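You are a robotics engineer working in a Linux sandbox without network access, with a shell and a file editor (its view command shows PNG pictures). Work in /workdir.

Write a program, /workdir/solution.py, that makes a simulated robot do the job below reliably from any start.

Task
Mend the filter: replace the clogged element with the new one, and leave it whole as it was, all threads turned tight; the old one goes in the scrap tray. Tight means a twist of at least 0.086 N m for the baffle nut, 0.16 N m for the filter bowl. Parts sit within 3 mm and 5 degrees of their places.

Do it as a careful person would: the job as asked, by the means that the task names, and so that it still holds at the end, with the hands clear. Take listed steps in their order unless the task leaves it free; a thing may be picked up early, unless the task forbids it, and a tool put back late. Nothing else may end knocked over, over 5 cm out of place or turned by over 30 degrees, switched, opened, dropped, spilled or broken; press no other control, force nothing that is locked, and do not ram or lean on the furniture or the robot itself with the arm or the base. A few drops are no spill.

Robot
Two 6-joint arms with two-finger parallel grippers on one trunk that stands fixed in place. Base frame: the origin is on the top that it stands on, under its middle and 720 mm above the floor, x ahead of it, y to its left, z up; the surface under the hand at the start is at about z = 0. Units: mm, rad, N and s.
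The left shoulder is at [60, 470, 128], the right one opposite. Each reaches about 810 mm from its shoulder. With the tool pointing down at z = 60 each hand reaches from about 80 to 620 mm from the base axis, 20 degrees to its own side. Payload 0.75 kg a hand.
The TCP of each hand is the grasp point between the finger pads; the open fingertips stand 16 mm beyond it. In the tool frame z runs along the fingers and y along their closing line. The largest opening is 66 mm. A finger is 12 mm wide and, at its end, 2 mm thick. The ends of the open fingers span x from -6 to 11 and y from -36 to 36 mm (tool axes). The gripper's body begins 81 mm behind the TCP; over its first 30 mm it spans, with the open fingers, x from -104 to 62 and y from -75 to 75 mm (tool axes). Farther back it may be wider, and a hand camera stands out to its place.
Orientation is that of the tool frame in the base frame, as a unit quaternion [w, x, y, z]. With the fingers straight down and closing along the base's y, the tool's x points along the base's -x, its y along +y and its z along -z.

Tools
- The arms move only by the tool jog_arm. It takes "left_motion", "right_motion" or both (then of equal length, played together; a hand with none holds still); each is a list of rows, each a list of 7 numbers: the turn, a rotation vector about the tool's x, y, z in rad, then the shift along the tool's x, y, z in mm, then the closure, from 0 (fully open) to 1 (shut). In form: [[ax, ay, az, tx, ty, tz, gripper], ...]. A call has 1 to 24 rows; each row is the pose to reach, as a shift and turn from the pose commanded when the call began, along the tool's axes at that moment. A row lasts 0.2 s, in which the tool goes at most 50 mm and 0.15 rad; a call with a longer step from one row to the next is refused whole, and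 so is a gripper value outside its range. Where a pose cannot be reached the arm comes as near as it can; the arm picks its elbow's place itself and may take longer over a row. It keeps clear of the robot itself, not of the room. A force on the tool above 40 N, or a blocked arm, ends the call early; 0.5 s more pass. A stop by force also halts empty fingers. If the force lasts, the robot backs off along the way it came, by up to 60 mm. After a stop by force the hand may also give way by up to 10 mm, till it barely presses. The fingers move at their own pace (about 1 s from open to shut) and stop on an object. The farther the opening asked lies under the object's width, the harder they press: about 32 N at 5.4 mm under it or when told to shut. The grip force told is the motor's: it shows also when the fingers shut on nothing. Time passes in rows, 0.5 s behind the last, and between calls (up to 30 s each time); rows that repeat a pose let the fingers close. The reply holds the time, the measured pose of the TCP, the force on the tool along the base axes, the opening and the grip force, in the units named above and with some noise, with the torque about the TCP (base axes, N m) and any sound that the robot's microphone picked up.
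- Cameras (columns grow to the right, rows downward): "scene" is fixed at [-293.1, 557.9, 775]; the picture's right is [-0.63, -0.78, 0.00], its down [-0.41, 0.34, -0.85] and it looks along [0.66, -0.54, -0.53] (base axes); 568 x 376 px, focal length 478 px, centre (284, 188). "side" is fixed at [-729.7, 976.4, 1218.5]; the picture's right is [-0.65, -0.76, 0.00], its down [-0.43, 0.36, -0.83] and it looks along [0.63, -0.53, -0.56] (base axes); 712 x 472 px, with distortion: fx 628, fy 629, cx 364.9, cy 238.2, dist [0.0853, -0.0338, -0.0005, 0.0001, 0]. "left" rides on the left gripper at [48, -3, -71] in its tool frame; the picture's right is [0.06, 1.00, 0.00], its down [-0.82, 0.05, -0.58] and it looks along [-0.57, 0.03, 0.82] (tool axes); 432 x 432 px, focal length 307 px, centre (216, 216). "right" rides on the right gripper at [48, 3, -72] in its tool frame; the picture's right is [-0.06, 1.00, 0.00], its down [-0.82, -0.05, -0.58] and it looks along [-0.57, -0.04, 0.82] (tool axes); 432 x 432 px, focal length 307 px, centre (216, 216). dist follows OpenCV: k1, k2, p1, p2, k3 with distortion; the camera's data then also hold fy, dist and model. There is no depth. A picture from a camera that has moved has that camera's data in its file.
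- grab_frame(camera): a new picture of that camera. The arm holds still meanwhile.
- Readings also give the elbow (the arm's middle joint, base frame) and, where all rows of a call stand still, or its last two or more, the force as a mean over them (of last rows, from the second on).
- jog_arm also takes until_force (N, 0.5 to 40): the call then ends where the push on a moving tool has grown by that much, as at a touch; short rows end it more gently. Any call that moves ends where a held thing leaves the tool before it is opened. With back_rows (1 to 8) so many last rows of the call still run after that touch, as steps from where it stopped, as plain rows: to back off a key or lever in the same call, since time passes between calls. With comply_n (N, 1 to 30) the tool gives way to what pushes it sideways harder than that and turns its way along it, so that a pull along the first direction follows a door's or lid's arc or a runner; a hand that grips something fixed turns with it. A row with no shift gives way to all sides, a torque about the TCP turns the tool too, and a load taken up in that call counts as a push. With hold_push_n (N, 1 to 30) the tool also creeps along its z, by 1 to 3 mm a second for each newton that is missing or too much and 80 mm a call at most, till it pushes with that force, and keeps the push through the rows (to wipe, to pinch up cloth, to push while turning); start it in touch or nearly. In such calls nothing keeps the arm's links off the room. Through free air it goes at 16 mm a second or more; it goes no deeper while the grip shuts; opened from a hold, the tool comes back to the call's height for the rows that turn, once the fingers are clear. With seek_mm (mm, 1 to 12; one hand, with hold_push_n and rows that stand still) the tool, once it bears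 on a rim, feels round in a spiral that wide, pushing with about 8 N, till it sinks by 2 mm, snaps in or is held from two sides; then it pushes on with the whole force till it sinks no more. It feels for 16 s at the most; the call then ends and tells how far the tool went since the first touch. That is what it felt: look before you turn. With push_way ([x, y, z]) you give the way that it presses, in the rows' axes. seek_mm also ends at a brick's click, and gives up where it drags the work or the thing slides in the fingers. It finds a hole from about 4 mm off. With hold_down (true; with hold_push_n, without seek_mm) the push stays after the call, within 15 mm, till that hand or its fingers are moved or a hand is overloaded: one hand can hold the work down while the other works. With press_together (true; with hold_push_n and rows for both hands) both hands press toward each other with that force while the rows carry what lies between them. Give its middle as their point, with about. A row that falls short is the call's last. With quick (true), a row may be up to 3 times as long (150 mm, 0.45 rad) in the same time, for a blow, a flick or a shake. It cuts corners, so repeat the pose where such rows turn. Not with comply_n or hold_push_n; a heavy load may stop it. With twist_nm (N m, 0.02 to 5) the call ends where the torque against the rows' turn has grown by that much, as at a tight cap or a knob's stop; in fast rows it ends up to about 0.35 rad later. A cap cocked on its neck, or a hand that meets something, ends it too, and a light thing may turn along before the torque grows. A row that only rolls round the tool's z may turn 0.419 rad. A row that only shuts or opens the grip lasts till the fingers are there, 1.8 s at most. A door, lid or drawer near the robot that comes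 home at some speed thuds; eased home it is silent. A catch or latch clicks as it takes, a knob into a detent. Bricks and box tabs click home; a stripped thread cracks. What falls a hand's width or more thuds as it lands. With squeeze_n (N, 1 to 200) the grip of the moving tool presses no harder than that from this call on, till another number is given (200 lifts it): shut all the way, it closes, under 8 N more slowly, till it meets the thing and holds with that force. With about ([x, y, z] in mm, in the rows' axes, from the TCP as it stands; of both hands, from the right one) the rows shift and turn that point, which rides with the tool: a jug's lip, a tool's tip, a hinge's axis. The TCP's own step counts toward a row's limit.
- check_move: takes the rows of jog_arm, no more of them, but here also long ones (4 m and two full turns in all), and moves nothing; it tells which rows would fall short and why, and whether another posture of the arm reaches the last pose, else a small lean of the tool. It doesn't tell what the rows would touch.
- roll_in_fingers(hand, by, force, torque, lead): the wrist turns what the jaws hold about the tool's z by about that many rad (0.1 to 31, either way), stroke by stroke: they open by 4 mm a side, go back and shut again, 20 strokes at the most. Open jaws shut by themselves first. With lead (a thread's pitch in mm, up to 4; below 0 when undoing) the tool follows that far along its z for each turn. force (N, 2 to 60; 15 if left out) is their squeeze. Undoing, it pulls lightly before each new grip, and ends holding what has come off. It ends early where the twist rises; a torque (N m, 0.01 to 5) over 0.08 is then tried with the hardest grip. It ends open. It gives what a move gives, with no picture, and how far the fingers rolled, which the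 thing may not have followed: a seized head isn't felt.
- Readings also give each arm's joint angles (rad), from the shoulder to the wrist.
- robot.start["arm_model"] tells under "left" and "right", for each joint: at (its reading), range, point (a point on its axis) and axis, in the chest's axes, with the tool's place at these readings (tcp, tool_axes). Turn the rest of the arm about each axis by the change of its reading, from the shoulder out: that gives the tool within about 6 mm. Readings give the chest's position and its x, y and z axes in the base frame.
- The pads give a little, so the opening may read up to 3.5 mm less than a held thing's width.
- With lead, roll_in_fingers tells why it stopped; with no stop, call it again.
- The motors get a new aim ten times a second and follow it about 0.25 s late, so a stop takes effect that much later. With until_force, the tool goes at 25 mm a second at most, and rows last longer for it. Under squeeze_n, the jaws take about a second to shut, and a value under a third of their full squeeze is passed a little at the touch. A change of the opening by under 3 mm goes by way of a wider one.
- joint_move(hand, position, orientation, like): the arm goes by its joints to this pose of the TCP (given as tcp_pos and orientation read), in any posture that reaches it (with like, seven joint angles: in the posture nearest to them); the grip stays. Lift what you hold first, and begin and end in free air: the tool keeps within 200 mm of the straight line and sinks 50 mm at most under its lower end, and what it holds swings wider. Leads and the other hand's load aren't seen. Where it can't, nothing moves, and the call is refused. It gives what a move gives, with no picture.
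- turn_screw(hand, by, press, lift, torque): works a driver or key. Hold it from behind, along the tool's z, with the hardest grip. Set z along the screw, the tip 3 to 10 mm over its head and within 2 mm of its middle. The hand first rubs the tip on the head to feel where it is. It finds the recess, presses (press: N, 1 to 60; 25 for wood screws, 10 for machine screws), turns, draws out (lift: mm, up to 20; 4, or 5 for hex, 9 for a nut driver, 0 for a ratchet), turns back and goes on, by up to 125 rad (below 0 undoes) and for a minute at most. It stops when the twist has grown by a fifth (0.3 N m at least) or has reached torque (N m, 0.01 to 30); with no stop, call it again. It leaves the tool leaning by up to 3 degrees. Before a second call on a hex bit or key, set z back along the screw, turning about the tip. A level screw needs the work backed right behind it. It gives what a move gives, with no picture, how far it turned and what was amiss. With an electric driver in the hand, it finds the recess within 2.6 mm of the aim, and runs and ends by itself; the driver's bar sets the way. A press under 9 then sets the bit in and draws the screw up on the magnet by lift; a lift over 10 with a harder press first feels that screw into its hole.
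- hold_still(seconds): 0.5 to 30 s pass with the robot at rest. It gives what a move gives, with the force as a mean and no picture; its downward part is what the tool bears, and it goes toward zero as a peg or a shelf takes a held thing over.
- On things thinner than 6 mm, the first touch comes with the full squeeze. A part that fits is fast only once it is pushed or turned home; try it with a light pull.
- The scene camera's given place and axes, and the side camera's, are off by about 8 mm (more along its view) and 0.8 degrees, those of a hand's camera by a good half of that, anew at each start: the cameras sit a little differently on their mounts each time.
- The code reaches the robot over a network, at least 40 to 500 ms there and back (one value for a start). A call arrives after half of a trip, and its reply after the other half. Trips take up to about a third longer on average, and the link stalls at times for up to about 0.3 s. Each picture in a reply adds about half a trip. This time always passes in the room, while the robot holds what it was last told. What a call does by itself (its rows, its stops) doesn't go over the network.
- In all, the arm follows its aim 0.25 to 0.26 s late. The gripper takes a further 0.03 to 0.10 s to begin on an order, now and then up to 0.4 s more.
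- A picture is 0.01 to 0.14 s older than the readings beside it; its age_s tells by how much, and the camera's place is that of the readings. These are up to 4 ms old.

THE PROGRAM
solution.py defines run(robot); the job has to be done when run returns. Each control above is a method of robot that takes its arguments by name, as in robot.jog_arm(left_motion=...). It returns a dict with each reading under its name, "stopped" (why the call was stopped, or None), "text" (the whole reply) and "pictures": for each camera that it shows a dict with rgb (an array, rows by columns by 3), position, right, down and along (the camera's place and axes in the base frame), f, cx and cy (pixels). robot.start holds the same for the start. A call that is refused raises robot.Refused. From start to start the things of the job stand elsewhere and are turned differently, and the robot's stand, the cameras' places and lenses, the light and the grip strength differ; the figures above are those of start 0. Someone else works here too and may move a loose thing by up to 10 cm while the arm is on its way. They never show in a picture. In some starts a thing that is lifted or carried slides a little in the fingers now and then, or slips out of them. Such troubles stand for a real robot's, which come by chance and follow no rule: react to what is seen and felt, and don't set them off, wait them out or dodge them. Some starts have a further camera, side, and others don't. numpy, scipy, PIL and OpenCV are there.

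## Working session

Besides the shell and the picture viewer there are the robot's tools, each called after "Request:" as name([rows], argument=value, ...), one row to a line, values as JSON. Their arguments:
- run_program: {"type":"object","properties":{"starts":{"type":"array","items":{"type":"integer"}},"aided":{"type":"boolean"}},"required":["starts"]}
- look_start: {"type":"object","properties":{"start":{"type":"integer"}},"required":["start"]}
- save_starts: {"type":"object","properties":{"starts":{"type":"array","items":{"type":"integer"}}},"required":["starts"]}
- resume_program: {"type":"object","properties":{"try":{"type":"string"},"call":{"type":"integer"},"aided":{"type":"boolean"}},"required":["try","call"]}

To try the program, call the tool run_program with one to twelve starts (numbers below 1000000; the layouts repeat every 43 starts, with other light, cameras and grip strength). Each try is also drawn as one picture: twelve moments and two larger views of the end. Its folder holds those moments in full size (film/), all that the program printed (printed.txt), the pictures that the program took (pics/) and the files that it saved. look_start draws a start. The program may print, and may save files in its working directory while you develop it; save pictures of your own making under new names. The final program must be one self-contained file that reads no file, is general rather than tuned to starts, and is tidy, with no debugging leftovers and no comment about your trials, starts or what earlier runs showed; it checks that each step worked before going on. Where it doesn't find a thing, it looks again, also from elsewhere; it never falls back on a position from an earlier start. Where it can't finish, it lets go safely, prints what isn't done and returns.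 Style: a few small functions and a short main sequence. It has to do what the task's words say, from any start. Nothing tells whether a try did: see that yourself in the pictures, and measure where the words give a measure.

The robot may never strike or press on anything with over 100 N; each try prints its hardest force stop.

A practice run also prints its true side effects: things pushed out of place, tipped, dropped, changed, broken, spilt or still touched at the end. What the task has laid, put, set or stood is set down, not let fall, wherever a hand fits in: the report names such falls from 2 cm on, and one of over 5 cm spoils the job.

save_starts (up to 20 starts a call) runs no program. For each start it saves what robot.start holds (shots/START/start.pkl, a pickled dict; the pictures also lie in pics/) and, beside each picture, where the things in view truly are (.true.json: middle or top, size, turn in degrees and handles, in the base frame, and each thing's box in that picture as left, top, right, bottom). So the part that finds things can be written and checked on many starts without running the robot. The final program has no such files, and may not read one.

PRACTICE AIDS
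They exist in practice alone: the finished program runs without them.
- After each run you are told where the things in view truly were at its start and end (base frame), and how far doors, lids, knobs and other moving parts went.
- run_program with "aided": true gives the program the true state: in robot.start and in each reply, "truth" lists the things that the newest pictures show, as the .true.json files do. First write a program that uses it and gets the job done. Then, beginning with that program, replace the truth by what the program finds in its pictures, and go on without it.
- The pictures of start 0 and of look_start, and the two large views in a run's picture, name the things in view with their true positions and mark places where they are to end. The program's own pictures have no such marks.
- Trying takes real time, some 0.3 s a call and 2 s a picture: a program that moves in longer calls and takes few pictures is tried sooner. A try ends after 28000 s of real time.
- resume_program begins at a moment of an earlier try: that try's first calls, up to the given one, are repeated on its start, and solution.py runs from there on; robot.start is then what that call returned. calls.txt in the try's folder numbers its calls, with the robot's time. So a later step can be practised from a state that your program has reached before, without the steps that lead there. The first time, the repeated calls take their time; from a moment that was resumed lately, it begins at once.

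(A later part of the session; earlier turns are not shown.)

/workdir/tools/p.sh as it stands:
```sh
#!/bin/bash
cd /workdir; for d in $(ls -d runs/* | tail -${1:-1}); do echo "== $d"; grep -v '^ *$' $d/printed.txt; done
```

```bash
cd /workdir; tools/p.sh | sed 's/ T \[.*lead/ lead/' | cut -c1-200
```

```text
== runs/013_start0
      fit new element 0.88 [ 270.82 -209.49   -0.03] [ 0.06 -0.2 ]
      fit new element 0.84 [ 270.4  -209.54    0.27] [ 0.04 -0.16]
[14] at [ 0.7  0.1 37. ] tilt [ 0. -0.] roll 0.901 gap 56.1 F [2.2 1.5 3.2] lead [ 5.  8. 10. 11. -3. -1.] None 463.4
      fit new element 0.75 [ 270.15 -209.67    0.58] [ 0.07 -0.01]
[17] shut [-0.2 -0.8 35.7] tilt [-0.2 -0.3] roll 0.901 gap 31.0 F [2.7 1.8 5.3] lead [ 5.  6.  8. 10. -3. -1.] None 467.1
      fit new element 0.84 [ 270.12 -210.59   -0.19] [ 0.66 -0.05]
[-0.08 -0.01 36.13] [-0.49 -0.27]
      fit new element 0.66 [273.23 -66.25 107.96] [0.23 0.75]
[ 0.13 -0.05 36.2 ] [-1.02 -0.26]
      TRUE element [284.0, -70.0, 125.0] yaw 152.0 tilt 1 [104.0, 145.0]
[31]    lower 8.8 [-0.2  0.2  7.7] tilt [0.6 0.4] roll 0.003 gap 31.0 F [2.7 2.  4.9] lead [  1.  -2.  16.   9. -15.  -6.] None 486.0
[32]    lower 6.3 [-0.8  0.1  4.8] tilt [0.8 0.5] roll 0.006 gap 31.0 F [ 7.6 12.7  1.6] lead [ -1. -37.  10.  11.  -9.  -8.] None 487.2
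[33]    lower 3.8 [-0.  -0.9  4.5] tilt [0.7 0.6] roll -0.001 gap 31.0 F [ 7.5 14.6  3.7] lead [ -6. -33.  11.  14. -13.  -3.] None 488.4
[34]    lower 1.3 [-1.5  0.6 -0.8] tilt [0.6 0.6] roll 0.01 gap 31.0 F [-0.9 -1.   1.7] lead [-1.  0.  9. 12. -7. -5.] None 489.6
[35]    lower -1.2 [-0.3 -0.4 -1.9] tilt [0.6 0.4] roll 0.008 gap 31.0 F [1.  4.  4.3] lead [ -7.  -3.  14.   9. -15. -13.] None 490.9
[36]    lower 38.1 [ 0.3 -0.5 38.6] tilt [0.6 0.6] roll 0.005 gap 31.0 F [-1.   3.5  4.9] lead [ -5.  -4.  14.   7. -14. -11.] None 492.1
[37]    lower 34.1 [-0.4 -0.1 31.6] tilt [0.7 0.6] roll 0.003 gap 31.0 F [2.6 2.9 5.6] lead [ 1.  1.  7. 10. -4. -8.] None 493.3
[38]    lower 30.1 [-0.1 -0.4 29.2] tilt [0.8 0.7] roll 0.002 gap 31.0 F [1.4 3.3 5.1] lead [-7.  2.  7.  9. -5. -6.] None 494.5
[39]    lower 26.1 [ 0.2 -0.9 24.5] tilt [0.8 0.7] roll 0.004 gap 31.0 F [1.1 3.3 5.6] lead [-5.  5.  4.  9. -2. -5.] None 495.7
[40]    lower 22.1 [ 0.1 -0.2 20.6] tilt [0.8 0.3] roll 0.007 gap 31.0 F [0.6 0.  2.6] lead [  1.  -1.   6.  13. -13.  -8.] None 496.9
[41]    lower 18.1 [ 0.7 -0.4 18.6] tilt [0.5 0.7] roll -0.003 gap 31.0 F [1.  3.1 5.7] lead [ -4.  -2.  14.  10. -13.  -0.] None 498.2
[42]    lower 14.1 [-0.2 -0.2 12.6] tilt [0.8 0.5] roll 0.008 gap 31.0 F [1.4 0.1 4. ] lead [ 0.  0. 11. 12. -9. -3.] None 499.4
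[43]    lower 10.1 [ 0.4 -0.5 10.3] tilt [0.6 0.6] roll 0.008 gap 31.0 F [2.  4.2 5.7] lead [ -5.  -0.  14.  12. -14.  -6.] None 500.6
[44]    lower 6.1 [ 0.1 -0.6  5.2] tilt [0.7 0.7] roll 0.004 gap 31.0 F [2.3 2.7 4.6] lead [ 3.  4.  7.  7. -6. -6.] None 501.8
[45]    lower 2.1 [ 0.1 -0.3  4.3] tilt [0.9 0.9] roll 0.007 gap 31.0 F [ 3.8  7.  14.6] lead [  2.   8.  11.   9. -11.  -8.] None 503.0
      TRUE element [283.0, -70.0, 74.0] yaw 152.0 tilt 0 [54.0, 94.0]
      TRUE element [283.0, -70.0, 74.0] yaw 152.0 tilt 0 [54.0, 94.0]
      fit baffle nut 1.0 [ 149.89 -119.09   -1.38] [-0.   -0.05]
      fit baffle nut 0.98 [ 150.21 -119.21   -1.02] [ 0.1  -0.11]
[63] at [ 0.1 -0.5 21.4] tilt [ 0.  -0.3] roll -0.295 gap 50.8 F [2.  3.3 5.2] lead [  1.   3.  10.  18. -13. -16.] None 525.0
      fit baffle nut 0.9 [ 150.11 -119.16   -0.64] [-0.03 -0.09]
[66] shut [ 0.1 -0.2 20.2] tilt [ 0.1 -0. ] roll -0.296 gap 26.7 F [ 1.2  6.  10.4] lead [  0.   3.   6.  19.  -4. -15.] None 528.1
      fit baffle nut 0.83 [ 150.52 -118.93   -0.26] [-0.54 -2.26]
[-0.48 -0.17 19.47] [2.3  0.28]
      fit baffle nut 0.98 [275.15 -67.53 109.6 ] [0.16 0.4 ]
[-0.58 -0.17 19.59] [ 2.6  -0.03]
STATE 75
[(1.5, 1, np.float64(1.115639894119246)), (0.6, 4, np.float64(0.6782623057349525)), (0.6, 3, np.float64(0.6366838633715184)), (1.5, 2, np.float64(1.2144171825618615)), (0.6, 1, np.float64(0.4786972930
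```

```bash
cd /workdir && ls && ls runs src tools && wc -l src/* && cat src/a_geom.py src/b_view.py
```

```text
pics
runs
shots
solution.py
src
start0
tools
v
runs:
004_start0
005_start0
006_start0
007_start0
008_start0
009_start0
010_start0
011_start0
012_start0
013_start0

src:
a_geom.py
b_view.py
c_hand.py
d_parts.py
dev.py
e_skills.py

tools:
an1.py
ba.py
cam.py
kin.py
lg.py
mk.sh
mont.py
p.sh
truth.py
   86 src/a_geom.py
  179 src/b_view.py
  162 src/c_hand.py
  117 src/d_parts.py
   36 src/dev.py
   43 src/e_skills.py
  623 total
from copy import copy
from dataclasses import dataclass, replace
from functools import partial
from itertools import permutations

import cv2
import numpy as np
from scipy import ndimage
from scipy.optimize import least_squares
from scipy.spatial.transform import Rotation

norm = np.linalg.norm
UP = np.array([0.0, 0.0, 1.0])


class Trouble(Exception):
    """A step could not be done."""


# ---------------------------------------------------------------- geometry

def frame(place=(0, 0, 0), turn=(0, 0, 0)):
    """A 4 x 4 pose from a place and a rotation vector or matrix."""
    pose = np.eye(4)
    pose[:3, :3] = turn if np.ndim(turn) == 2 else cv2.Rodrigues(np.array(turn, float))[0]
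    pose[:3, 3] = place
    return pose


def rotvec(pose):
    return Rotation.from_matrix(pose[:3, :3]).as_rotvec()


def carry(pose, points):
    return np.asarray(points, float) @ pose[:3, :3].T + pose[:3, 3]


inverse = np.linalg.inv


def downward(place, yaw):
    """The tool pointing down, its camera looking out along the heading yaw."""
    return frame(place, (0, 0, yaw)) @ np.diag([-1.0, 1, -1, 1])


def heading(angle):
    return np.stack([np.cos(angle), np.sin(angle), np.zeros_like(angle)], -1)


def yaw_of(tool):
    return np.arctan2(-tool[1, 0], -tool[0, 0])


class Chain:
    """The arm's kinematics, from the model that the robot gives."""
    JOINTS = [0, 1, 3, 4, 5, 6]

    def __init__(self, model, chest):
        self.rest = np.array(model["at"])[self.JOINTS]
        self.points = np.array(model["point"])[self.JOINTS] + chest
        self.axes = np.array(model["axis"])[self.JOINTS]
        self.axes /= norm(self.axes, axis=1, keepdims=True)
        self.tool = frame(np.add(model["tcp"], chest), rotvec(np.transpose(model["tool_axes"])))

    def forward(self, angles):
        """The tool's pose and the Jacobian."""
        moved, axes, points = np.eye(4), [], []
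        for axis, point, angle in zip(self.axes, self.points, angles - self.rest):
            axes.append(moved[:3, :3] @ axis)
            points.append(carry(moved, point))
            moved = moved @ frame(point, axis * angle) @ frame(-point)
        tool = moved @ self.tool
        return tool, np.hstack([np.cross(axes, tool[:3, 3] - points), axes]).T

    def pose(self, angles):
        return self.forward(angles)[0]

    def solve(self, goal, angles):
        for _ in range(40):
            tool, jacobian = self.forward(angles)
            step = np.linalg.solve(jacobian, np.r_[goal[:3, 3] - tool[:3, 3], rotvec(goal @ inverse(tool))])
            if abs(step).max() < 1e-6:
                break
            angles = angles + step * min(1, 0.3 / abs(step).max())
        return angles


# ---------------------------------------------------------------- pictures

class View:
    """A picture and the pose of the camera that took it."""

    def __init__(self, picture, pose=None):
        axes = np.column_stack([picture["right"], picture["down"], picture["along"]])
        self.pose = frame(picture["position"], rotvec(axes)) if pose is None else pose
        self.focal = np.array([picture["f"], picture.get("fy", picture["f"])])
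        self.centre = np.array([picture["cx"], picture["cy"]]) - 0.5
        rgb = np.ascontiguousarray(picture["rgb"])
        if "dist" in picture:
            lens = np.vstack([np.c_[np.diag(self.focal), self.centre], UP])
            rgb = cv2.undistort(rgb, lens, np.array(picture["dist"], float))
        self.rgb = cv2.GaussianBlur(rgb.astype(np.float32), (0, 0), 0.6)
        self.grey = self.rgb.mean(2)
        self.hidden = np.zeros(self.grey.shape, np.uint8)

    def shows(self, points):
        return sample(self.hidden, self.pixels(points), 1) < 0.5

    def pixels(self, points, camera=None):
        local = carry(inverse(self.pose if camera is None else camera), points)
        return self.centre + self.focal * local[..., :2] / np.maximum(local[..., 2:], 1)

    def point(self, pixels, height):
        """Where the rays through these pixels meet a level plane."""
        flat = (np.asarray(pixels) - self.centre) / self.focal
        rays = np.concatenate([flat, np.ones_like(flat[..., :1])], -1) @ self.pose[:3, :3].T
        return self.pose[:3, 3] + rays * (height - self.pose[2, 3]) / rays[..., 2:]


def sample(image, pixels, outside=np.nan):
    return ndimage.map_coordinates(image, [pixels[..., 1], pixels[..., 0]], float, order=1, cval=outside)


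def line(start, end, count, bright):
    """Edge points of a model, as rows of place, tangent and the direction to the brighter side."""
    along = np.subtract(end, start)
    places = start + along * (np.arange(count)[:, None] + 0.5) / count
    return np.hstack([places, np.tile(np.r_[along / norm(along), bright], (count, 1))])


def arc(centre, radius, count, bright, middle=0.0, span=2 * np.pi):
    """Edge points on a level circle; bright is 1 where it is brighter outside, else -1."""
    angles = middle + span * ((np.arange(count) + 0.5) / count - 0.5)
    return np.hstack([centre + radius * heading(angles), heading(angles + np.pi / 2), bright * heading(angles)])


def match_edges(view, edges, camera, reach, image=None):
    """For each model edge, the strongest step in brightness within reach pixels: points, pixels, normals."""
    at = view.pixels(edges[:, :3], camera)
    along, bright = (view.pixels(edges[:, :3] + 0.1 * edges[:, i:i + 3], camera) - at for i in (3, 6))
    normals = along[:, ::-1] * [1, -1] / norm(along, axis=1, keepdims=True)
    normals *= np.sign((normals * bright).sum(1, keepdims=True))
    shifts = np.arange(-reach - 1, reach + 1.01, 0.2)
    profiles = sample(view.grey if image is None else image, at[:, None] + shifts[:, None] * normals[:, None])
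    slopes = np.nan_to_num(5 * ndimage.gaussian_filter1d(profiles, 2.5, order=1, mode="nearest"))
    peaks = (slopes[:, 1:-1] >= slopes[:, 2:]) & (slopes[:, 1:-1] > slopes[:, :-2]) & (slopes[:, 2:] * slopes[:, :-2] > 0)
    strength = slopes[:, 1:-1] * peaks * (abs(shifts[1:-1]) <= reach)
    good = strength.max(1) > 2.5
    found = at + normals * shifts[1:-1][strength.argmax(1), None]
    return edges[good, :3], found[good], normals[good]


def misfit(view, matches, camera):
    points, found, normals = matches
    return ((view.pixels(points, camera) - found) * normals).sum(1)


def robust(residuals, scale):
    return np.sign(residuals) * np.sqrt(np.log1p((residuals / scale) ** 2))


def fit_pose(view, model, pose, spread, reaches=(6, 3, 2), image=None):
    """Moves a model, by about spread (mm, rad) at most, till its edges lie on the picture's.

    Gives the pose, the edges that agree with it and their share of those in view.
    """
    def posed(change):
        return pose @ frame(*(change * spread).reshape(2, 3))

    change = np.zeros(6)
    for reach in reaches:
        camera = inverse(posed(change)) @ view.pose
        edges = model(camera[:3, 3])
        edges = edges[view.shows(carry(posed(change), edges[:, :3]))]
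        matches = match_edges(view, edges, camera, reach, image)
        change = least_squares(
            lambda x: np.r_[robust(misfit(view, matches, inverse(posed(x)) @ view.pose), reach / 4), x],
            change, max_nfev=15).x
    close = abs(misfit(view, matches, inverse(posed(change)) @ view.pose)) < 1
    return posed(change), [part[close] for part in matches], close.sum() / max(len(edges), 20)


# ---------------------------------------------------------------- shapes

SCREWS = np.array([(x, y, 8.3) for x in (-41.2, 41.2) for y in (-51.2, 51.2)])


def stand_edges(eye, whole=True):
    """The service stand's plate, screws and label as seen from eye; if whole, with the bowl on the filter."""
    edges = [line((-46.8, -27, 7.2), (-46.8, 27, 7.2), 16, (1, 0, 0)),
             line((-37.4, -27, 7.2), (-37.4, 27, 7.2), 16, (-1, 0, 0))]
    for screw in SCREWS:
        edges += [arc(screw, 4.6, 12, -1), arc(screw, 2.2, 6, 1)]
    for s in (-1, 1):
        z_x, z_y = 7.2 * (s * eye[:2] < (50, 60))
        edges += [line((50 * s, -55, z_x), (50 * s, 55, z_x), 24, (s, 0, 0)),
                  line((-45, 60 * s, z_y), (45, 60 * s, z_y), 24, (0, s, 0)),
                  line((-46, 30.3 * s, 7.2), (-38, 30.3 * s, 7.2), 4, (0, -s, 0))]
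    if whole:
        facing = np.arctan2(eye[1], eye[0])
        edges += [arc(41.7 * UP, 28.75, 24, 1, facing, 1.6), arc(135 * UP, 3.65, 16, -1, facing + np.pi, 2.4)]
    edges = np.vstack(edges)
    for height in range(10, 124, 3):
        at = edges[:, :3] + (eye - edges[:, :3]) * (height - edges[:, 2:3]) / (eye[2] - edges[:, 2:3])
        in_head = (abs(at[:, :2]) < 33).all(1) | (abs(at[:, :2]) < (12, 42)).all(1)
        hidden = in_head if height < 42 else norm(at[:, :2], axis=1) < 28.5
        edges = edges[~hidden | (edges[:, 2] > height - 3)]
    return edges


def finger_edges(_eye):
    """The outline of the open fingers' ends, in the tool frame."""
    return np.vstack([edge for s in (-1, 1) for edge in (
        line((8, 32.9 * s, 16), (0, 32.9 * s, 16), 10, (0, -s, 0)),
        line((-1.35, 32.9 * s, 14), (-5.08, 32.9 * s, -14), 12, (0, -s, 0)),
        line((9.4, 35.2 * s, 14), (13.3, 42.3 * s, -4), 12, (1, 0, 0)))])


def finger_corners(gap, side):
    return np.array([(x, side * (gap / 2 + y), z) for x, y, z in (
        (9, 0, 16), (-1, 0, 16), (9, 1.5, 16), (-9, 0, -45), (22, 0, -45), (22, 26, -45), (-9, 26, -45))])


class HandView(View):
    """A picture from the hand's camera, which knows what the fingers hide."""

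    def __init__(self, picture, hand):
        super().__init__(picture, hand.pose() @ hand.mount)
        self.angles, self.tool = hand.angles, hand.pose()
        fingers = np.zeros(self.grey.shape, np.uint8)
        for side in (-1, 1):
            corners = self.pixels(finger_corners(hand.gap, side), hand.mount)
            cv2.fillConvexPoly(fingers, cv2.convexHull(corners.round().astype(np.int32)), 1)
        self.hidden = cv2.dilate(fingers, np.ones((9, 9), np.uint8))


def spot_stand(view, near):
    """The stand's rough pose, from its screw heads and its label, or None."""
    steps = np.arange(-120, 120, 0.5)
    plane = np.dstack(np.meshgrid(near[0] + steps, near[1] + steps, [8.0], indexing="ij"))
    plan = sample(view.grey, view.pixels(plane), np.median(view.grey)).astype(np.float32)
    ring = (abs(np.hypot(*np.mgrid[-15:16, -15:16]) - 6.8) < 2.3).astype(np.float32)
    likeness = np.pad(cv2.matchTemplate(plan, ring, cv2.TM_CCOEFF_NORMED), 15)
    peaks = (likeness == ndimage.maximum_filter(likeness, 21)) & (likeness > 0.5)
    rings = plane[peaks][np.argsort(-likeness[peaks])[:8]] @ [1, 1j, 0]
    screws, row = SCREWS @ [1, 1j, 0], np.linspace(-1, 1, 12)
    light = np.r_[(screws[:, None] + 3.4 * 1j ** np.arange(4)).ravel(), -42 + 28j * row]
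    dark = np.r_[30 * row - 53j, 30 * row + 53j, -42 + 38j, -42 - 38j]
    best = (0.45, None)
    for first, second in permutations(rings, 2):
        for one, other in permutations(screws, 2):
            turn = (second - first) / (other - one)
            middle = first - turn * one
            if abs(abs(turn) - 1) > 0.18 or abs(middle - complex(*near[:2])) > 60:
                continue
            spots = middle + turn * np.r_[light, dark]
            spots = np.c_[spots.real, spots.imag, np.full(len(spots), 8)]
            shades = sample(view.grey, view.pixels(spots), np.median(view.grey))
            score = np.corrcoef(shades, np.arange(len(spots)) < len(light))[0, 1]
            if score > best[0]:
                eye = view.pose[:3, 3]
                place = eye + ((middle.real, middle.imag, 8) - eye) / abs(turn) - 8 * UP
                best = (score, frame(place, np.angle(turn) * UP))
    return best[1]
```

```bash
cd /workdir && cat src/c_hand.py src/e_skills.py src/dev.py
```

```text
# ---------------------------------------------------------------- the hand

OPEN = 66.0
SMALLEST_STEP = np.array([0.6, 2.0, 1.0, 1.5, 1.0, 4.0]) / 1000


class Hand:
    """The right arm, moved in true coordinates: its joints' offsets and their slack are made up for."""

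    def __init__(self, robot, start=None):
        start = start or robot.start
        self.robot = robot
        self.chain = Chain(start["arm_model"]["right"], np.array(start["chest position"]))
        self.offsets = np.zeros(6)
        self.read(start)
        self.aim = self.angles.copy()
        self.slack = np.zeros((2, 6))
        self.closure = 0.0
        self.mount = inverse(self.pose()) @ View(start["pictures"]["right"]).pose

    def read(self, reply):
        w, x, y, z = reply["right_orientation"]
        tool = frame(reply["right_tcp_pos"], Rotation.from_quat([x, y, z, w]).as_matrix())
        self.angles = self.chain.solve(tool, np.array(reply["right_joint angles"])[Chain.JOINTS])
        self.gap = reply["right_finger_gap"]
        self.force = np.array(reply["right_ft_force"])
        self.torque = np.array(reply["right_torque"])
        return reply

    def pose(self):
        return self.chain.pose(self.angles + self.offsets)

    def look(self):
        self.send([self.aim] * 2)
        return HandView(self.robot.grab_frame(camera="right")["pictures"]["right"], self)

    def jog(self, rows, aim, **options):
        reply = self.read(self.robot.jog_arm(right_motion=[[*map(float, row), self.closure] for row in rows], **options))
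        self.aim = self.angles.copy() if reply["stopped"] else aim
        return reply["stopped"]

    def send(self, aims, **options):
        """Plays one row for each of these joint aims; gives the reason for a stop, if any."""
        start = inverse(self.chain.pose(self.aim))
        moves = [start @ self.chain.pose(aim) for aim in aims]
        return self.jog([np.r_[rotvec(move), move[:3, 3]] for move in moves], aims[-1], **options)

    def move(self, goal, pace=30.0, free=True):
        """One straight move toward a pose, pace mm a row; in free air it notes how far each joint trailed."""
        here = self.pose()
        target = self.angles_for(goal)
        spin = target[5] - self.angles[5]
        shift, turn = goal[:3, 3] - here[:3, 3], rotvec(inverse(here) @ goal @ frame(turn=-spin * UP))
        count = int(max(norm(shift) / pace, norm(turn + spin * UP) / 0.1)) + 1
        path = [self.angles]
        for share in np.arange(1, count + 1) / count:
            pose = frame(shift * share) @ here @ frame(turn=turn * share) @ frame(turn=spin * share * UP)
            path.append(self.chain.solve(pose, path[-1] + self.offsets) - self.offsets)
        lead, aims = self.aim - self.angles, []
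        for step, angles in zip(np.diff(path, axis=0), path[1:]):
            side, driven = (step > 0).astype(int), abs(step) * count > SMALLEST_STEP
            lead = np.where(driven, self.slack[side, range(6)], np.clip(lead, *np.sort(self.slack, 0)))
            aims.append(angles + lead)
        aims.insert(0, (self.aim + aims[0]) / 2)
        for first in range(0, len(aims), 24):
            if stopped := self.send(aims[first:first + 24]):
                return stopped
        if free:
            self.slack[side[driven], driven] += 0.4 * np.clip(self.aim - self.angles - lead, -0.03, 0.03)[driven]
        return None

    def angles_for(self, goal):
        """The joint readings for a pose, with the wrist's roll inside its range."""
        guess = self.angles + self.offsets
        guess[5] += yaw_of(self.pose()) - yaw_of(goal)
        angles = self.chain.solve(goal, guess) - self.offsets
        angles[5] = (angles[5] + np.pi) % (2 * np.pi) - np.pi
        return angles

    def outward(self, place, wrist=0.0):
        """The heading of the hand over a place, with the wrist's roll at the given reading."""
        x, y, _ = place - self.chain.points[0]
        return np.arctan2(y, x) - wrist - self.offsets[5]

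    def settle(self, goal, within=1.0, level=1.5, tip=0.0, tries=12):
        """Moves till the point tip mm beyond the TCP is where goal has it, sideways and in height."""
        for attempt in range(tries):
            error = inverse(goal) @ self.pose()
            off = carry(error, tip * UP) - tip * UP
            ease = 1 + attempt / tries
            if norm(off[:2]) < within * ease and abs(off[2]) < level * ease and norm(rotvec(error)) < 0.02 * ease:
                break
            self.move(goal)
        self.robot.settles.append((within, attempt, norm(off[:2]))) #D

    def roll(self, by, rate=0.3, sink=0.0, **options):
        """Rolls the tool about its axis, rate rad a row, advancing by sink mm; gives the reason for a stop."""
        count = int(abs(by) / rate) + 1
        for first in range(0, count, 24):
            rows = np.outer(np.arange(1, min(24, count - first) + 1) / count, (0, 0, by, 0, 0, sink))
            end = self.chain.pose(self.aim) @ frame(rows[-1, 3:], rows[-1, :3])
            if stopped := self.jog(rows, self.chain.solve(end, self.aim + np.eye(6)[5] * rows[-1, 2]), **options):
                return stopped
        return None

    def relax(self):
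        """Takes all push out of the joints."""
        self.send([self.angles + self.slack.mean(0)])

    def open(self, gap=OPEN):
        self.closure = 1 - min(gap, OPEN) / OPEN
        self.send([self.aim])

    def shut(self, squeeze):
        self.closure = 1.0
        self.send([self.aim], squeeze_n=squeeze)


def calibrate(hand, sights):
    """Fits the joints' offsets, the camera's mount and the stand's pose to pictures of the stand and the fingers."""
    fingers = copy(sights[0][0])
    fingers.pose, fingers.hidden = hand.mount, 0 * fingers.hidden
    fingers.grey = np.mean([view.grey for view, _ in sights], 0)
    tool, outline, share = fit_pose(fingers, finger_edges, np.eye(4), [6] * 3 + [0.01] * 3, (40, 30, 16, 8, 4, 2))
    if share < 0.6:
        raise Trouble("the fingers were not made out in the hand's pictures")
    mount, seen = inverse(tool) @ hand.mount, sights[0][1]
    stand = frame(seen[:3, 3] * (1, 1, 0), rotvec(seen) * UP)
    spread = np.r_[0.02, 0.02, 0.02, 0.06, 0.06, 0.1, [5] * 3, [0.02] * 3, 30, 30, 1.5, 0.2]

    def unpack(x):
        x = x * spread
        return x[:6], frame(x[6:9], x[9:12]) @ mount, stand @ frame(x[12:15], x[15] * UP)

    def residuals(x):
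        offsets, camera, place = unpack(x)
        parts = [x, 2 * misfit(fingers, outline, camera)]
        for view, pose in sights:
            error = inverse(place) @ hand.chain.pose(view.angles + offsets) @ camera @ inverse(view.pose) @ pose
            parts += [(carry(error, 90 * UP) - 90 * UP) / (0.15, 0.15, 0.3), rotvec(error) / 0.0012]
        return np.concatenate(parts)

    result = least_squares(residuals, np.zeros(16), loss="soft_l1")
    hand.offsets, hand.mount, stand = unpack(result.x)
    print('calib', round(share, 2), np.degrees(hand.offsets), hand.mount[:3, 3], stand[:3, 3], np.degrees(rotvec(stand))[2].round(2), result.fun[-6 * len(sights):].reshape(-1, 6).std(0), result.fun[16:-6 * len(sights)].std().round(2)) #D
    return stand


def survey(hand, near):
    """Looks at the stand from all sides, calibrates the arm on it and gives its pose."""
    sights = []
    for yaw, back, height in ((0.6, 50, 230), (-0.5, 35, 185), (0.3, 45, 185), (1.1, 30, 185), (1.9, 45, 185), (2.7, 35, 185), (1.2, 70, 200)):
        hand.move(downward(near - back * heading(yaw) + height * UP, yaw))
        view = hand.look()
        rough = spot_stand(view, near)
        if rough is not None:
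            pose, _, share = fit_pose(view, stand_edges, rough, [10] * 3 + [0.1] * 3, (8, 6, 4, 2, 2))
            if share > 0.6:
                sights.append((view, pose))
    return calibrate(hand, sights)


# ---------------------------------------------------------------- handling

CLEAR = 128.0   # height at which a carried part's foot passes over everything
STROKE = 2.85   # the wrist rolls from minus this to plus this


def travel(hand, goal, height):
    """Up, across and down to a pose."""
    here = hand.pose()
    if norm((goal - here)[:2, 3]) > 10:
        if here[2, 3] < height - 5:
            hand.move(frame((height - here[2, 3]) * UP) @ here, 15)
        if goal[2, 3] < height - 5:
            hand.move(frame((height - goal[2, 3]) * UP) @ goal)
    hand.move(goal)


def in_hand(hand, part, guess=None):
    """The held part's pose in the tool frame, or None."""
    view = hand.look()
    guess = inverse(downward(part.hold * UP, 0)) if guess is None else guess
    pose = fit_part(view, part, view.tool @ guess, HELD)
    return None if pose is None else inverse(view.tool) @ pose


def holding(held, foot, yaw):
    """The tool's pose that stands the held part upright with its foot at this place."""
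    return frame(foot, yaw * UP) @ inverse(held)


def lower(hand, goal, step=1.5, push=5.0):
    """Lowers the tool toward a pose till it bears on something; gives the height that is left."""
    forces = []
    left = hand.pose()[2, 3] - goal[2, 3]
    for height in np.arange(left - step, -step, -step):
        hand.move(frame(height * UP) @ goal, free=False)
        left = hand.pose()[2, 3] - goal[2, 3]
        state(f'   lower {height:.1f}', hand, goal[:3, 3]) #D
        if hand.force[2] > 5 + push:
            break
    return left


import pickle, time, base64
np.set_printoptions(suppress=True, linewidth=200, precision=2)
class Spy:
    def __init__(s, robot):
        s._r = robot; s.start = robot.start; s.Refused = robot.Refused; s.log = []; s.n = 0; s.truth = robot.start.get('truth'); s.hand = None; s.settles = []
    def __getattr__(s, name):
        f = getattr(s._r, name)
        def call(**k):
            s.n += 1
            h = s.hand
            st = None if h is None else pickle.loads(pickle.dumps({a: b for a, b in h.__dict__.items() if isinstance(b, (np.ndarray, float, int, bool))}))
            o = f(**k)
            if o.get('truth'): s.truth = o['truth']
            s.log.append((s.n, name, k, o, st))
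            return o
        return call
    def tell(s, *names):
        for t in s.truth or []:
            if t['name'] in names and 'centre' in t: print('      TRUE', t['name'], t['centre'], 'yaw', t['yaw'], 'tilt', t['tilt'], t['foot_top_z'])
def state(tag, hand, ref=None):
    p = hand.pose(); o = hand.robot.log[-1][3] if hand.robot.log else {}
    print(f'[{hand.robot.n}] {tag}', (p[:3, 3] - (0 if ref is None else ref)).round(1), 'tilt', np.degrees(p[:2, 2]).round(1), 'roll', round(hand.angles[5], 3), 'gap', hand.gap, 'F', hand.force, 'T', hand.torque, 'lead', ((hand.aim - hand.angles) * 1000).round(), o.get('stopped'), o.get('t'))
def extra(o):
    print('      ', [l for l in o['text'].split('\n') if not l.startswith(('left_', 'right_', 'chest', 't:'))])
def dump(hand, **k):
    d = {a: b for a, b in hand.__dict__.items() if a not in ('robot', 'chain')}
    pickle.dump((d, hand.chain.__dict__, k), open(f'state_{hand.robot.n}.pkl', 'wb')); print('STATE', hand.robot.n)
def restore(robot):
    d, c, k = pickle.loads(base64.b64decode(STATE))
    hand = Hand.__new__(Hand); hand.__dict__.update(d); hand.chain = Chain.__new__(Chain); hand.chain.__dict__.update(c); hand.robot = robot; robot.hand = hand
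    return hand, k
def run(robot):
    spy = Spy(robot)
    try: main(spy)
    finally: print(' '*3000); pickle.dump((robot.start, spy.log), open('log.pkl', 'wb'))
```

```bash
cd /workdir && cat src/d_parts.py; cat tools/mk.sh tools/p.sh tools/lg.py tools/truth.py
```

```text
# ---------------------------------------------------------------- the parts

@dataclass(frozen=True)
class Part:
    name: str
    drums: tuple        # radius, bottom and top of each section whose outline shows
    bore: float         # radius of the hole in its top
    height: float
    colour: tuple       # weights of red, green and blue that make it stand out
    mark: tuple         # height, inner and outer radius of the ring to search for
    width: float        # between the fingers
    hold: float         # height of the TCP over its foot
    seat: float         # height of its foot on the filter when it is home
    lip: float          # ... where it first meets the neck or stem that guides it
    mouth: float        # ... where it rests before it is turned
    pitch: float = 0.0
    twist: float = 0.0  # N m to tighten it with


BOWL = Part("filter bowl", ((28.8, 0, 16),), 0, 93, (-1, 0, 1), (10, 22, 30), 53, 68, 42, 53, 47, 2.0, 0.32)
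NUT = Part("baffle nut", ((19, 0, 3.3), (13.5, 3.3, 16.3)), 3.2, 16, (-0.33,) * 3, (5, 0, 19), 27, 22, 93.6, 103, 101, 1.0, 0.17)
NEW = Part("new element", ((16, 0, 39.6),), 5.9, 40, (0.33,) * 3, (40, 5, 16), 32, 36, 53.6, 103, 53.6)
OLD = replace(NEW, name="clogged element", colour=(0.5, 0, -1))


def outline(part, eye):
    """The edges of a part as seen from eye, in the part's own frame."""
    facing, away = np.arctan2(eye[1], eye[0]), norm(eye[:2])
    edges = []
    for radius, bottom, top in part.drums:
        half = np.arccos(min(radius / away, 1))
        far, near = (bottom, top) if eye[2] > top else (top, bottom)
        drum = [arc(near * UP, radius, 36, -1, facing + np.pi, 2 * (np.pi - half))]
        if half > 0:
            drum.append(arc(far * UP, radius, 24, -1, facing, 2 * half))
            for out in heading(facing + half * np.array([-1, 1])):
                drum.append(line(radius * out + bottom * UP, radius * out + top * UP, int((top - bottom) / 4) + 1, -out))
        drum = np.vstack(drum)
        for other, low, high in set(part.drums) - {(radius, bottom, top)}:
            for height in np.linspace(low, high, 5):
                at = drum[:, :3] + (eye - drum[:, :3]) * (height - drum[:, 2:3]) / (eye[2] - drum[:, 2:3])
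                drum = drum[norm(at[:, :2], axis=1) > other + 0.3]
        edges.append(drum)
    if part is BOWL:
        edges.append(arc(93.2 * UP, 3.7, 16, 1, facing + np.pi, 2.0))
    else:
        edges.append(arc(part.drums[-1][2] * UP, part.bore, 20, -1 if part is NUT else 1))
    return np.vstack(edges)


def balanced(view):
    """The picture with the table's colour cast and the light's strength taken out."""
    return view.rgb * 130 / np.percentile(view.grey, 60) / np.median(view.rgb / (view.grey[..., None] + 1), (0, 1))


def level_grid(centre, half, step, height):
    steps = np.arange(-half, half + step / 2, step)
    return np.dstack(np.meshgrid(centre[0] + steps, centre[1] + steps, [height], indexing="ij"))


def candidates(view, part, near, half):
    """Places within half mm of near where the part seems to stand, the likeliest first."""
    height, inner, outer = part.mark
    plane = level_grid(near, half + 40, 1.5, near[2] + height)
    shade = balanced(view) @ part.colour
    plan = np.where(view.shows(plane), sample(shade, view.pixels(plane), 0), np.median(shade[view.hidden == 0])).astype(np.float32)
    size = int(outer / 1.5) + 4
    radii = 1.5 * np.hypot(*np.mgrid[-size:size + 1, -size:size + 1])
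    ring = ((radii >= inner) & (radii <= outer)).astype(np.float32)
    likeness = np.pad(cv2.matchTemplate(plan, ring, cv2.TM_CCOEFF_NORMED), size)
    contrast = np.pad(cv2.matchTemplate(plan, ring, cv2.TM_CCOEFF), size) / (ring.var() * ring.size)
    peaks = (likeness == ndimage.maximum_filter(likeness, 15)) & (likeness > 0.5) & (contrast > 12)
    return plane[peaks][np.argsort(-likeness[peaks])[:4]] - height * UP


STANDING = (6, 6, 2, 0.004, 0.004, 1e-4)
HELD = (3, 0.5, 5, 0.01, 0.1, 1e-4)


def fit_part(view, part, pose, spread, reaches=(8, 5, 3, 2)):
    """The part's pose near the given one, or None if the picture doesn't show it there."""
    pose, _, share = fit_pose(view, partial(outline, part), pose, spread, reaches, balanced(view) @ part.colour)
    print('      fit', part.name, round(share, 2), pose[:3, 3], np.degrees(pose[:2, 2])) #D
    return pose if share > 0.6 else None


def spot_part(view, part, near, half):
    """Where the part's foot stands in a picture from the hand, or None."""
    for place in candidates(view, part, near, half):
        if (pose := fit_part(view, part, frame(place), STANDING)) is not None:
            return pose[:3, 3]
    return None


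def patch(view, mask, near, half, height, radius):
    """The middle, on the table, of the largest patch of a mask at this height, and the share of a disc it fills."""
    plane = level_grid(near, half + radius, 3, height)
    marked = sample(mask, view.pixels(plane), 0) * view.shows(plane)
    peak = plane.reshape(-1, 3)[ndimage.gaussian_filter(marked, radius / 5).argmax()]
    marked *= norm(plane - peak, axis=2) < 1.6 * radius
    return np.tensordot(marked, plane, 2) / max(marked.sum(), 1) * (1, 1, 0), 9 * marked.sum() / (np.pi * radius ** 2)


def spot_tray(view, near, half):
    """The middle of the red scrap tray, or None."""
    red, green, blue = np.moveaxis(balanced(view), 2, 0)
    middle, share = patch(view, (red > 1.7 * green + 8) & (green < 1.5 * blue + 8), near, half, 10, 70)
    return middle if share > 0.25 else None


def spot_collar(view, near, half):
    """Where the filter stands, by its bowl's blue collar, or None."""
    red, green, blue = np.moveaxis(balanced(view), 2, 0)
    middle, share = patch(view, (blue > 1.7 * red + 15) & (blue > 1.3 * green + 8), near, half, 50, 30)
    return middle if share > 0.1 else None

#!/bin/bash
# mk.sh experiment.py [state.pkl]
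cd /workdir; cat src/[a-z]_*.py src/dev.py $1 > solution.py
[ -n "$2" ] && echo "STATE='$(base64 -w0 $2)'" >> solution.py
python3 -c "import solution"
#!/bin/bash
cd /workdir; for d in $(ls -d runs/* | tail -${1:-1}); do echo "== $d"; grep -v '^ *$' $d/printed.txt; done
import sys,glob,pickle,types,numpy as np,cv2
np.set_printoptions(suppress=True,linewidth=200,precision=2)
src=''.join(open(f).read() for f in sorted(glob.glob('/workdir/src/[a-z]_*.py')))
open('/tmp/core.py','w').write(src); sys.path.insert(0,'/tmp')
from core import *
import core
def rundir(n): return glob.glob(f'/workdir/runs/{n:03d}_*')[0]
def load(n,first=None):
    start,log=pickle.load(open(rundir(n)+'/log.pkl','rb'))
    if 'arm_model' not in start: start=pickle.load(open('/workdir/shots/'+rundir(n).split('start')[1]+'/start.pkl','rb')) if first is None else pickle.load(open(rundir(first)+'/log.pkl','rb'))[0]
    return start,log
def hand_at(start,st):
    h=Hand(types.SimpleNamespace(start=start)); h.__dict__.update(st); return h
def views(n,first=None):
    start,log=load(n,first)
    return [(k,HandView(o['pictures']['right'],hand_at(start,st)),o.get('truth')) for k,name,a,o,st in log if name=='grab_frame' and a['camera']=='right']
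def draw(v,pts,box=None,sc=2,gamma=.7,col=None):
    im=cv2.resize((255*(v.rgb.clip(0,255)/255)**gamma).astype(np.uint8),None,fx=sc,fy=sc,interpolation=cv2.INTER_CUBIC)
    for P,c in zip(pts,col or [(255,0,0),(0,255,0),(0,255,255),(255,255,0)]):
        for q in v.pixels(P): cv2.circle(im,tuple(((q+.5)*sc).astype(int).tolist()),1,c,-1)
    if box: im=im[int(box[1]*sc):int(box[3]*sc),int(box[0]*sc):int(box[2]*sc)]
    return im[...,::-1].copy()
def save(ims,cols):
    h=max(i.shape[0] for i in ims); w=max(i.shape[1] for i in ims); m=np.zeros((-(-len(ims)//cols)*h,cols*w,3),np.uint8)
    for k,i in enumerate(ims): m[k//cols*h:k//cols*h+i.shape[0],k%cols*w:k%cols*w+i.shape[1]]=i
    cv2.imwrite('/workdir/v/m.png',m)
import json,glob,pickle,numpy as np
def truth(i):
    T=[]
    for f in sorted(glob.glob(f'/workdir/shots/{i}/pics/*.true.json')):
        for t in json.load(open(f))['things']:
            t.pop('box',None)
            if t not in T: T.append(t)
    return T
def start(i): return pickle.load(open(f'/workdir/shots/{i}/start.pkl','rb'))
if __name__=='__main__':
  for i in range(40):
    s=start(i)
    print(i,s['left_tcp_pos'],s['right_tcp_pos'],s['chest position'], s['pictures']['scene']['position'], list(s['pictures']))
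    print('    ', '; '.join(f"{t['name']} {[int(x) for x in t['centre']]} {[int(x) for x in t['size']]} {t['yaw']:.0f}" for t in truth(i) if 'centre' in t))
```

```bash
cd /workdir && sed -n '/^def main/,$p' solution.py | cut -c1-250; tools/p.sh 1 | cut -c1-260; ls /tmp/*.py; ls runs/013_start0 runs/013_start0/film
```

```text
def main(robot):
    hand,k=restore(robot); stand=k['stand']; S=stand[:3,3]
    hand.slack=np.array([[-5,-33,-10,9,-8,-9],[1,3,7,14,5,3]])/1000
    P=candidates(View(robot.grab_frame(camera='scene')['pictures']['scene']),NEW,S,260)[0]
    h=pick(hand,NEW,P,hand.outward(P,.9)); y=hand.outward(S)
    travel(hand,holding(h,S+112*UP,y),170); h=in_hand(hand,NEW,h); print(h[:3,3],np.degrees(h[:2,2]))
    hand.settle(holding(h,S+106*UP,y),.6,1.5,tip=36); hand.look(); robot.tell('element')
    left=lower(hand,holding(h,S+94*UP,y),2.5)
    if left<3: lower(hand,holding(h,S+50*UP,y),4)
    hand.look(); robot.tell('element'); hand.relax(); hand.open(50); hand.move(frame(60*UP)@hand.pose(),15); hand.look(); robot.tell('element')
    N=np.array([150,-120,0.]); h=pick(hand,NUT,N,hand.outward(N,-.3))
    y=hand.outward(S,-STROKE)
    travel(hand,holding(h,S+112*UP,y),150); h=in_hand(hand,NUT,h); print(h[:3,3],np.degrees(h[:2,2]))
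    dump(hand,stand=stand,h=h); print(robot.settles)
STATE='gASVogYAAAAAAAB9lCiMB29mZnNldHOUjBZudW1weS5fY29yZS5tdWx0aWFycmF5lIwMX3JlY29uc3RydWN0lJOUjAVudW1weZSMB25kYXJyYXmUk5RLAIWUQwFilIeUUpQoSwFLBoWUaAWMBWR0eXBllJOUjAJmOJSJiIeUUpQoSwOMATyUTk5OSv////9K/////0sAdJRiiUMww0bB4Lq0Vb9ylOSX4th6v+1FtKuoJno/0+n
== runs/013_start0
      fit new element 0.88 [ 270.82 -209.49   -0.03] [ 0.06 -0.2 ]
      fit new element 0.84 [ 270.4  -209.54    0.27] [ 0.04 -0.16]
[14] at [ 0.7  0.1 37. ] tilt [ 0. -0.] roll 0.901 gap 56.1 F [2.2 1.5 3.2] T [ 0.28 -0.2   0.01] lead [ 5.  8. 10. 11. -3. -1.] None 463.4
      fit new element 0.75 [ 270.15 -209.67    0.58] [ 0.07 -0.01]
[17] shut [-0.2 -0.8 35.7] tilt [-0.2 -0.3] roll 0.901 gap 31.0 F [2.7 1.8 5.3] T [0.05 0.01 0.  ] lead [ 5.  6.  8. 10. -3. -1.] None 467.1
      fit new element 0.84 [ 270.12 -210.59   -0.19] [ 0.66 -0.05]
[-0.08 -0.01 36.13] [-0.49 -0.27]
      fit new element 0.66 [273.23 -66.25 107.96] [0.23 0.75]
[ 0.13 -0.05 36.2 ] [-1.02 -0.26]
      TRUE element [284.0, -70.0, 125.0] yaw 152.0 tilt 1 [104.0, 145.0]
[31]    lower 8.8 [-0.2  0.2  7.7] tilt [0.6 0.4] roll 0.003 gap 31.0 F [2.7 2.  4.9] T [-0.28  0.19 -0.03] lead [  1.  -2.  16.   9. -15.  -6.] None 486.0
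[32]    lower 6.3 [-0.8  0.1  4.8] tilt [0.8 0.5] roll 0.006 gap 31.0 F [ 7.6 12.7  1.6] T [-0.27  0.03  0.02] lead [ -1. -37.  10.  11.  -9.  -8.] None 487.2
[33]    lower 3.8 [-0.  -0.9  4.5] tilt [0.7 0.6] roll -0.001 gap 31.0 F [ 7.5 14.6  3.7] T [-0.34  0.11 -0.02] lead [ -6. -33.  11.  14. -13.  -3.] None 488.4
[34]    lower 1.3 [-1.5  0.6 -0.8] tilt [0.6 0.6] roll 0.01 gap 31.0 F [-0.9 -1.   1.7] T [0.12 0.03 0.06] lead [-1.  0.  9. 12. -7. -5.] None 489.6
[35]    lower -1.2 [-0.3 -0.4 -1.9] tilt [0.6 0.4] roll 0.008 gap 31.0 F [1.  4.  4.3] T [-0.23  0.18 -0.02] lead [ -7.  -3.  14.   9. -15. -13.] None 490.9
[36]    lower 38.1 [ 0.3 -0.5 38.6] tilt [0.6 0.6] roll 0.005 gap 31.0 F [-1.   3.5  4.9] T [-0.35  0.22 -0.05] lead [ -5.  -4.  14.   7. -14. -11.] None 492.1
[37]    lower 34.1 [-0.4 -0.1 31.6] tilt [0.7 0.6] roll 0.003 gap 31.0 F [2.6 2.9 5.6] T [-0.27  0.22  0.  ] lead [ 1.  1.  7. 10. -4. -8.] None 493.3
[38]    lower 30.1 [-0.1 -0.4 29.2] tilt [0.8 0.7] roll 0.002 gap 31.0 F [1.4 3.3 5.1] T [-0.29  0.27 -0.06] lead [-7.  2.  7.  9. -5. -6.] None 494.5
[39]    lower 26.1 [ 0.2 -0.9 24.5] tilt [0.8 0.7] roll 0.004 gap 31.0 F [1.1 3.3 5.6] T [-0.32  0.2  -0.04] lead [-5.  5.  4.  9. -2. -5.] None 495.7
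[40]    lower 22.1 [ 0.1 -0.2 20.6] tilt [0.8 0.3] roll 0.007 gap 31.0 F [0.6 0.  2.6] T [-0.25  0.18 -0.04] lead [  1.  -1.   6.  13. -13.  -8.] None 496.9
[41]    lower 18.1 [ 0.7 -0.4 18.6] tilt [0.5 0.7] roll -0.003 gap 31.0 F [1.  3.1 5.7] T [-0.37  0.13  0.  ] lead [ -4.  -2.  14.  10. -13.  -0.] None 498.2
[42]    lower 14.1 [-0.2 -0.2 12.6] tilt [0.8 0.5] roll 0.008 gap 31.0 F [1.4 0.1 4. ] T [-0.26  0.19  0.  ] lead [ 0.  0. 11. 12. -9. -3.] None 499.4
[43]    lower 10.1 [ 0.4 -0.5 10.3] tilt [0.6 0.6] roll 0.008 gap 31.0 F [2.  4.2 5.7] T [-0.32  0.13  0.02] lead [ -5.  -0.  14.  12. -14.  -6.] None 500.6
[44]    lower 6.1 [ 0.1 -0.6  5.2] tilt [0.7 0.7] roll 0.004 gap 31.0 F [2.3 2.7 4.6] T [-0.29  0.21 -0.01] lead [ 3.  4.  7.  7. -6. -6.] None 501.8
[45]    lower 2.1 [ 0.1 -0.3  4.3] tilt [0.9 0.9] roll 0.007 gap 31.0 F [ 3.8  7.  14.6] T [-0.34  0.35 -0.07] lead [  2.   8.  11.   9. -11.  -8.] None 503.0
      TRUE element [283.0, -70.0, 74.0] yaw 152.0 tilt 0 [54.0, 94.0]
      TRUE element [283.0, -70.0, 74.0] yaw 152.0 tilt 0 [54.0, 94.0]
      fit baffle nut 1.0 [ 149.89 -119.09   -1.38] [-0.   -0.05]
      fit baffle nut 0.98 [ 150.21 -119.21   -1.02] [ 0.1  -0.11]
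[63] at [ 0.1 -0.5 21.4] tilt [ 0.  -0.3] roll -0.295 gap 50.8 F [2.  3.3 5.2] T [-0.28  0.11 -0.06] lead [  1.   3.  10.  18. -13. -16.] None 525.0
      fit baffle nut 0.9 [ 150.11 -119.16   -0.64] [-0.03 -0.09]
[66] shut [ 0.1 -0.2 20.2] tilt [ 0.1 -0. ] roll -0.296 gap 26.7 F [ 1.2  6.  10.4] T [-0.51 -0.04  0.03] lead [  0.   3.   6.  19.  -4. -15.] None 528.1
      fit baffle nut 0.83 [ 150.52 -118.93   -0.26] [-0.54 -2.26]
[-0.48 -0.17 19.47] [2.3  0.28]
      fit baffle nut 0.98 [275.15 -67.53 109.6 ] [0.16 0.4 ]
[-0.58 -0.17 19.59] [ 2.6  -0.03]
STATE 75
[(1.5, 1, np.float64(1.115639894119246)), (0.6, 4, np.float64(0.6782623057349525)), (0.6, 3, np.float64(0.6366838633715184)), (1.5, 2, np.float64(1.2144171825618615)), (0.6, 1, np.float64(0.47869729302929354))]
/tmp/a.py
/tmp/core.py
/tmp/e1.py
/tmp/e2.py
runs/013_start0:
calls.txt
film
film.png
log.pkl
pics
printed.txt
solution.py
state_75.pkl

runs/013_start0/film:
00_367s.png
01_387s.png
02_387s.png
03_411s.png
04_433s.png
05_444s.png
06_444s.png
07_468s.png
08_493s.png
09_521s.png
10_521s.png
11_544s.png
```

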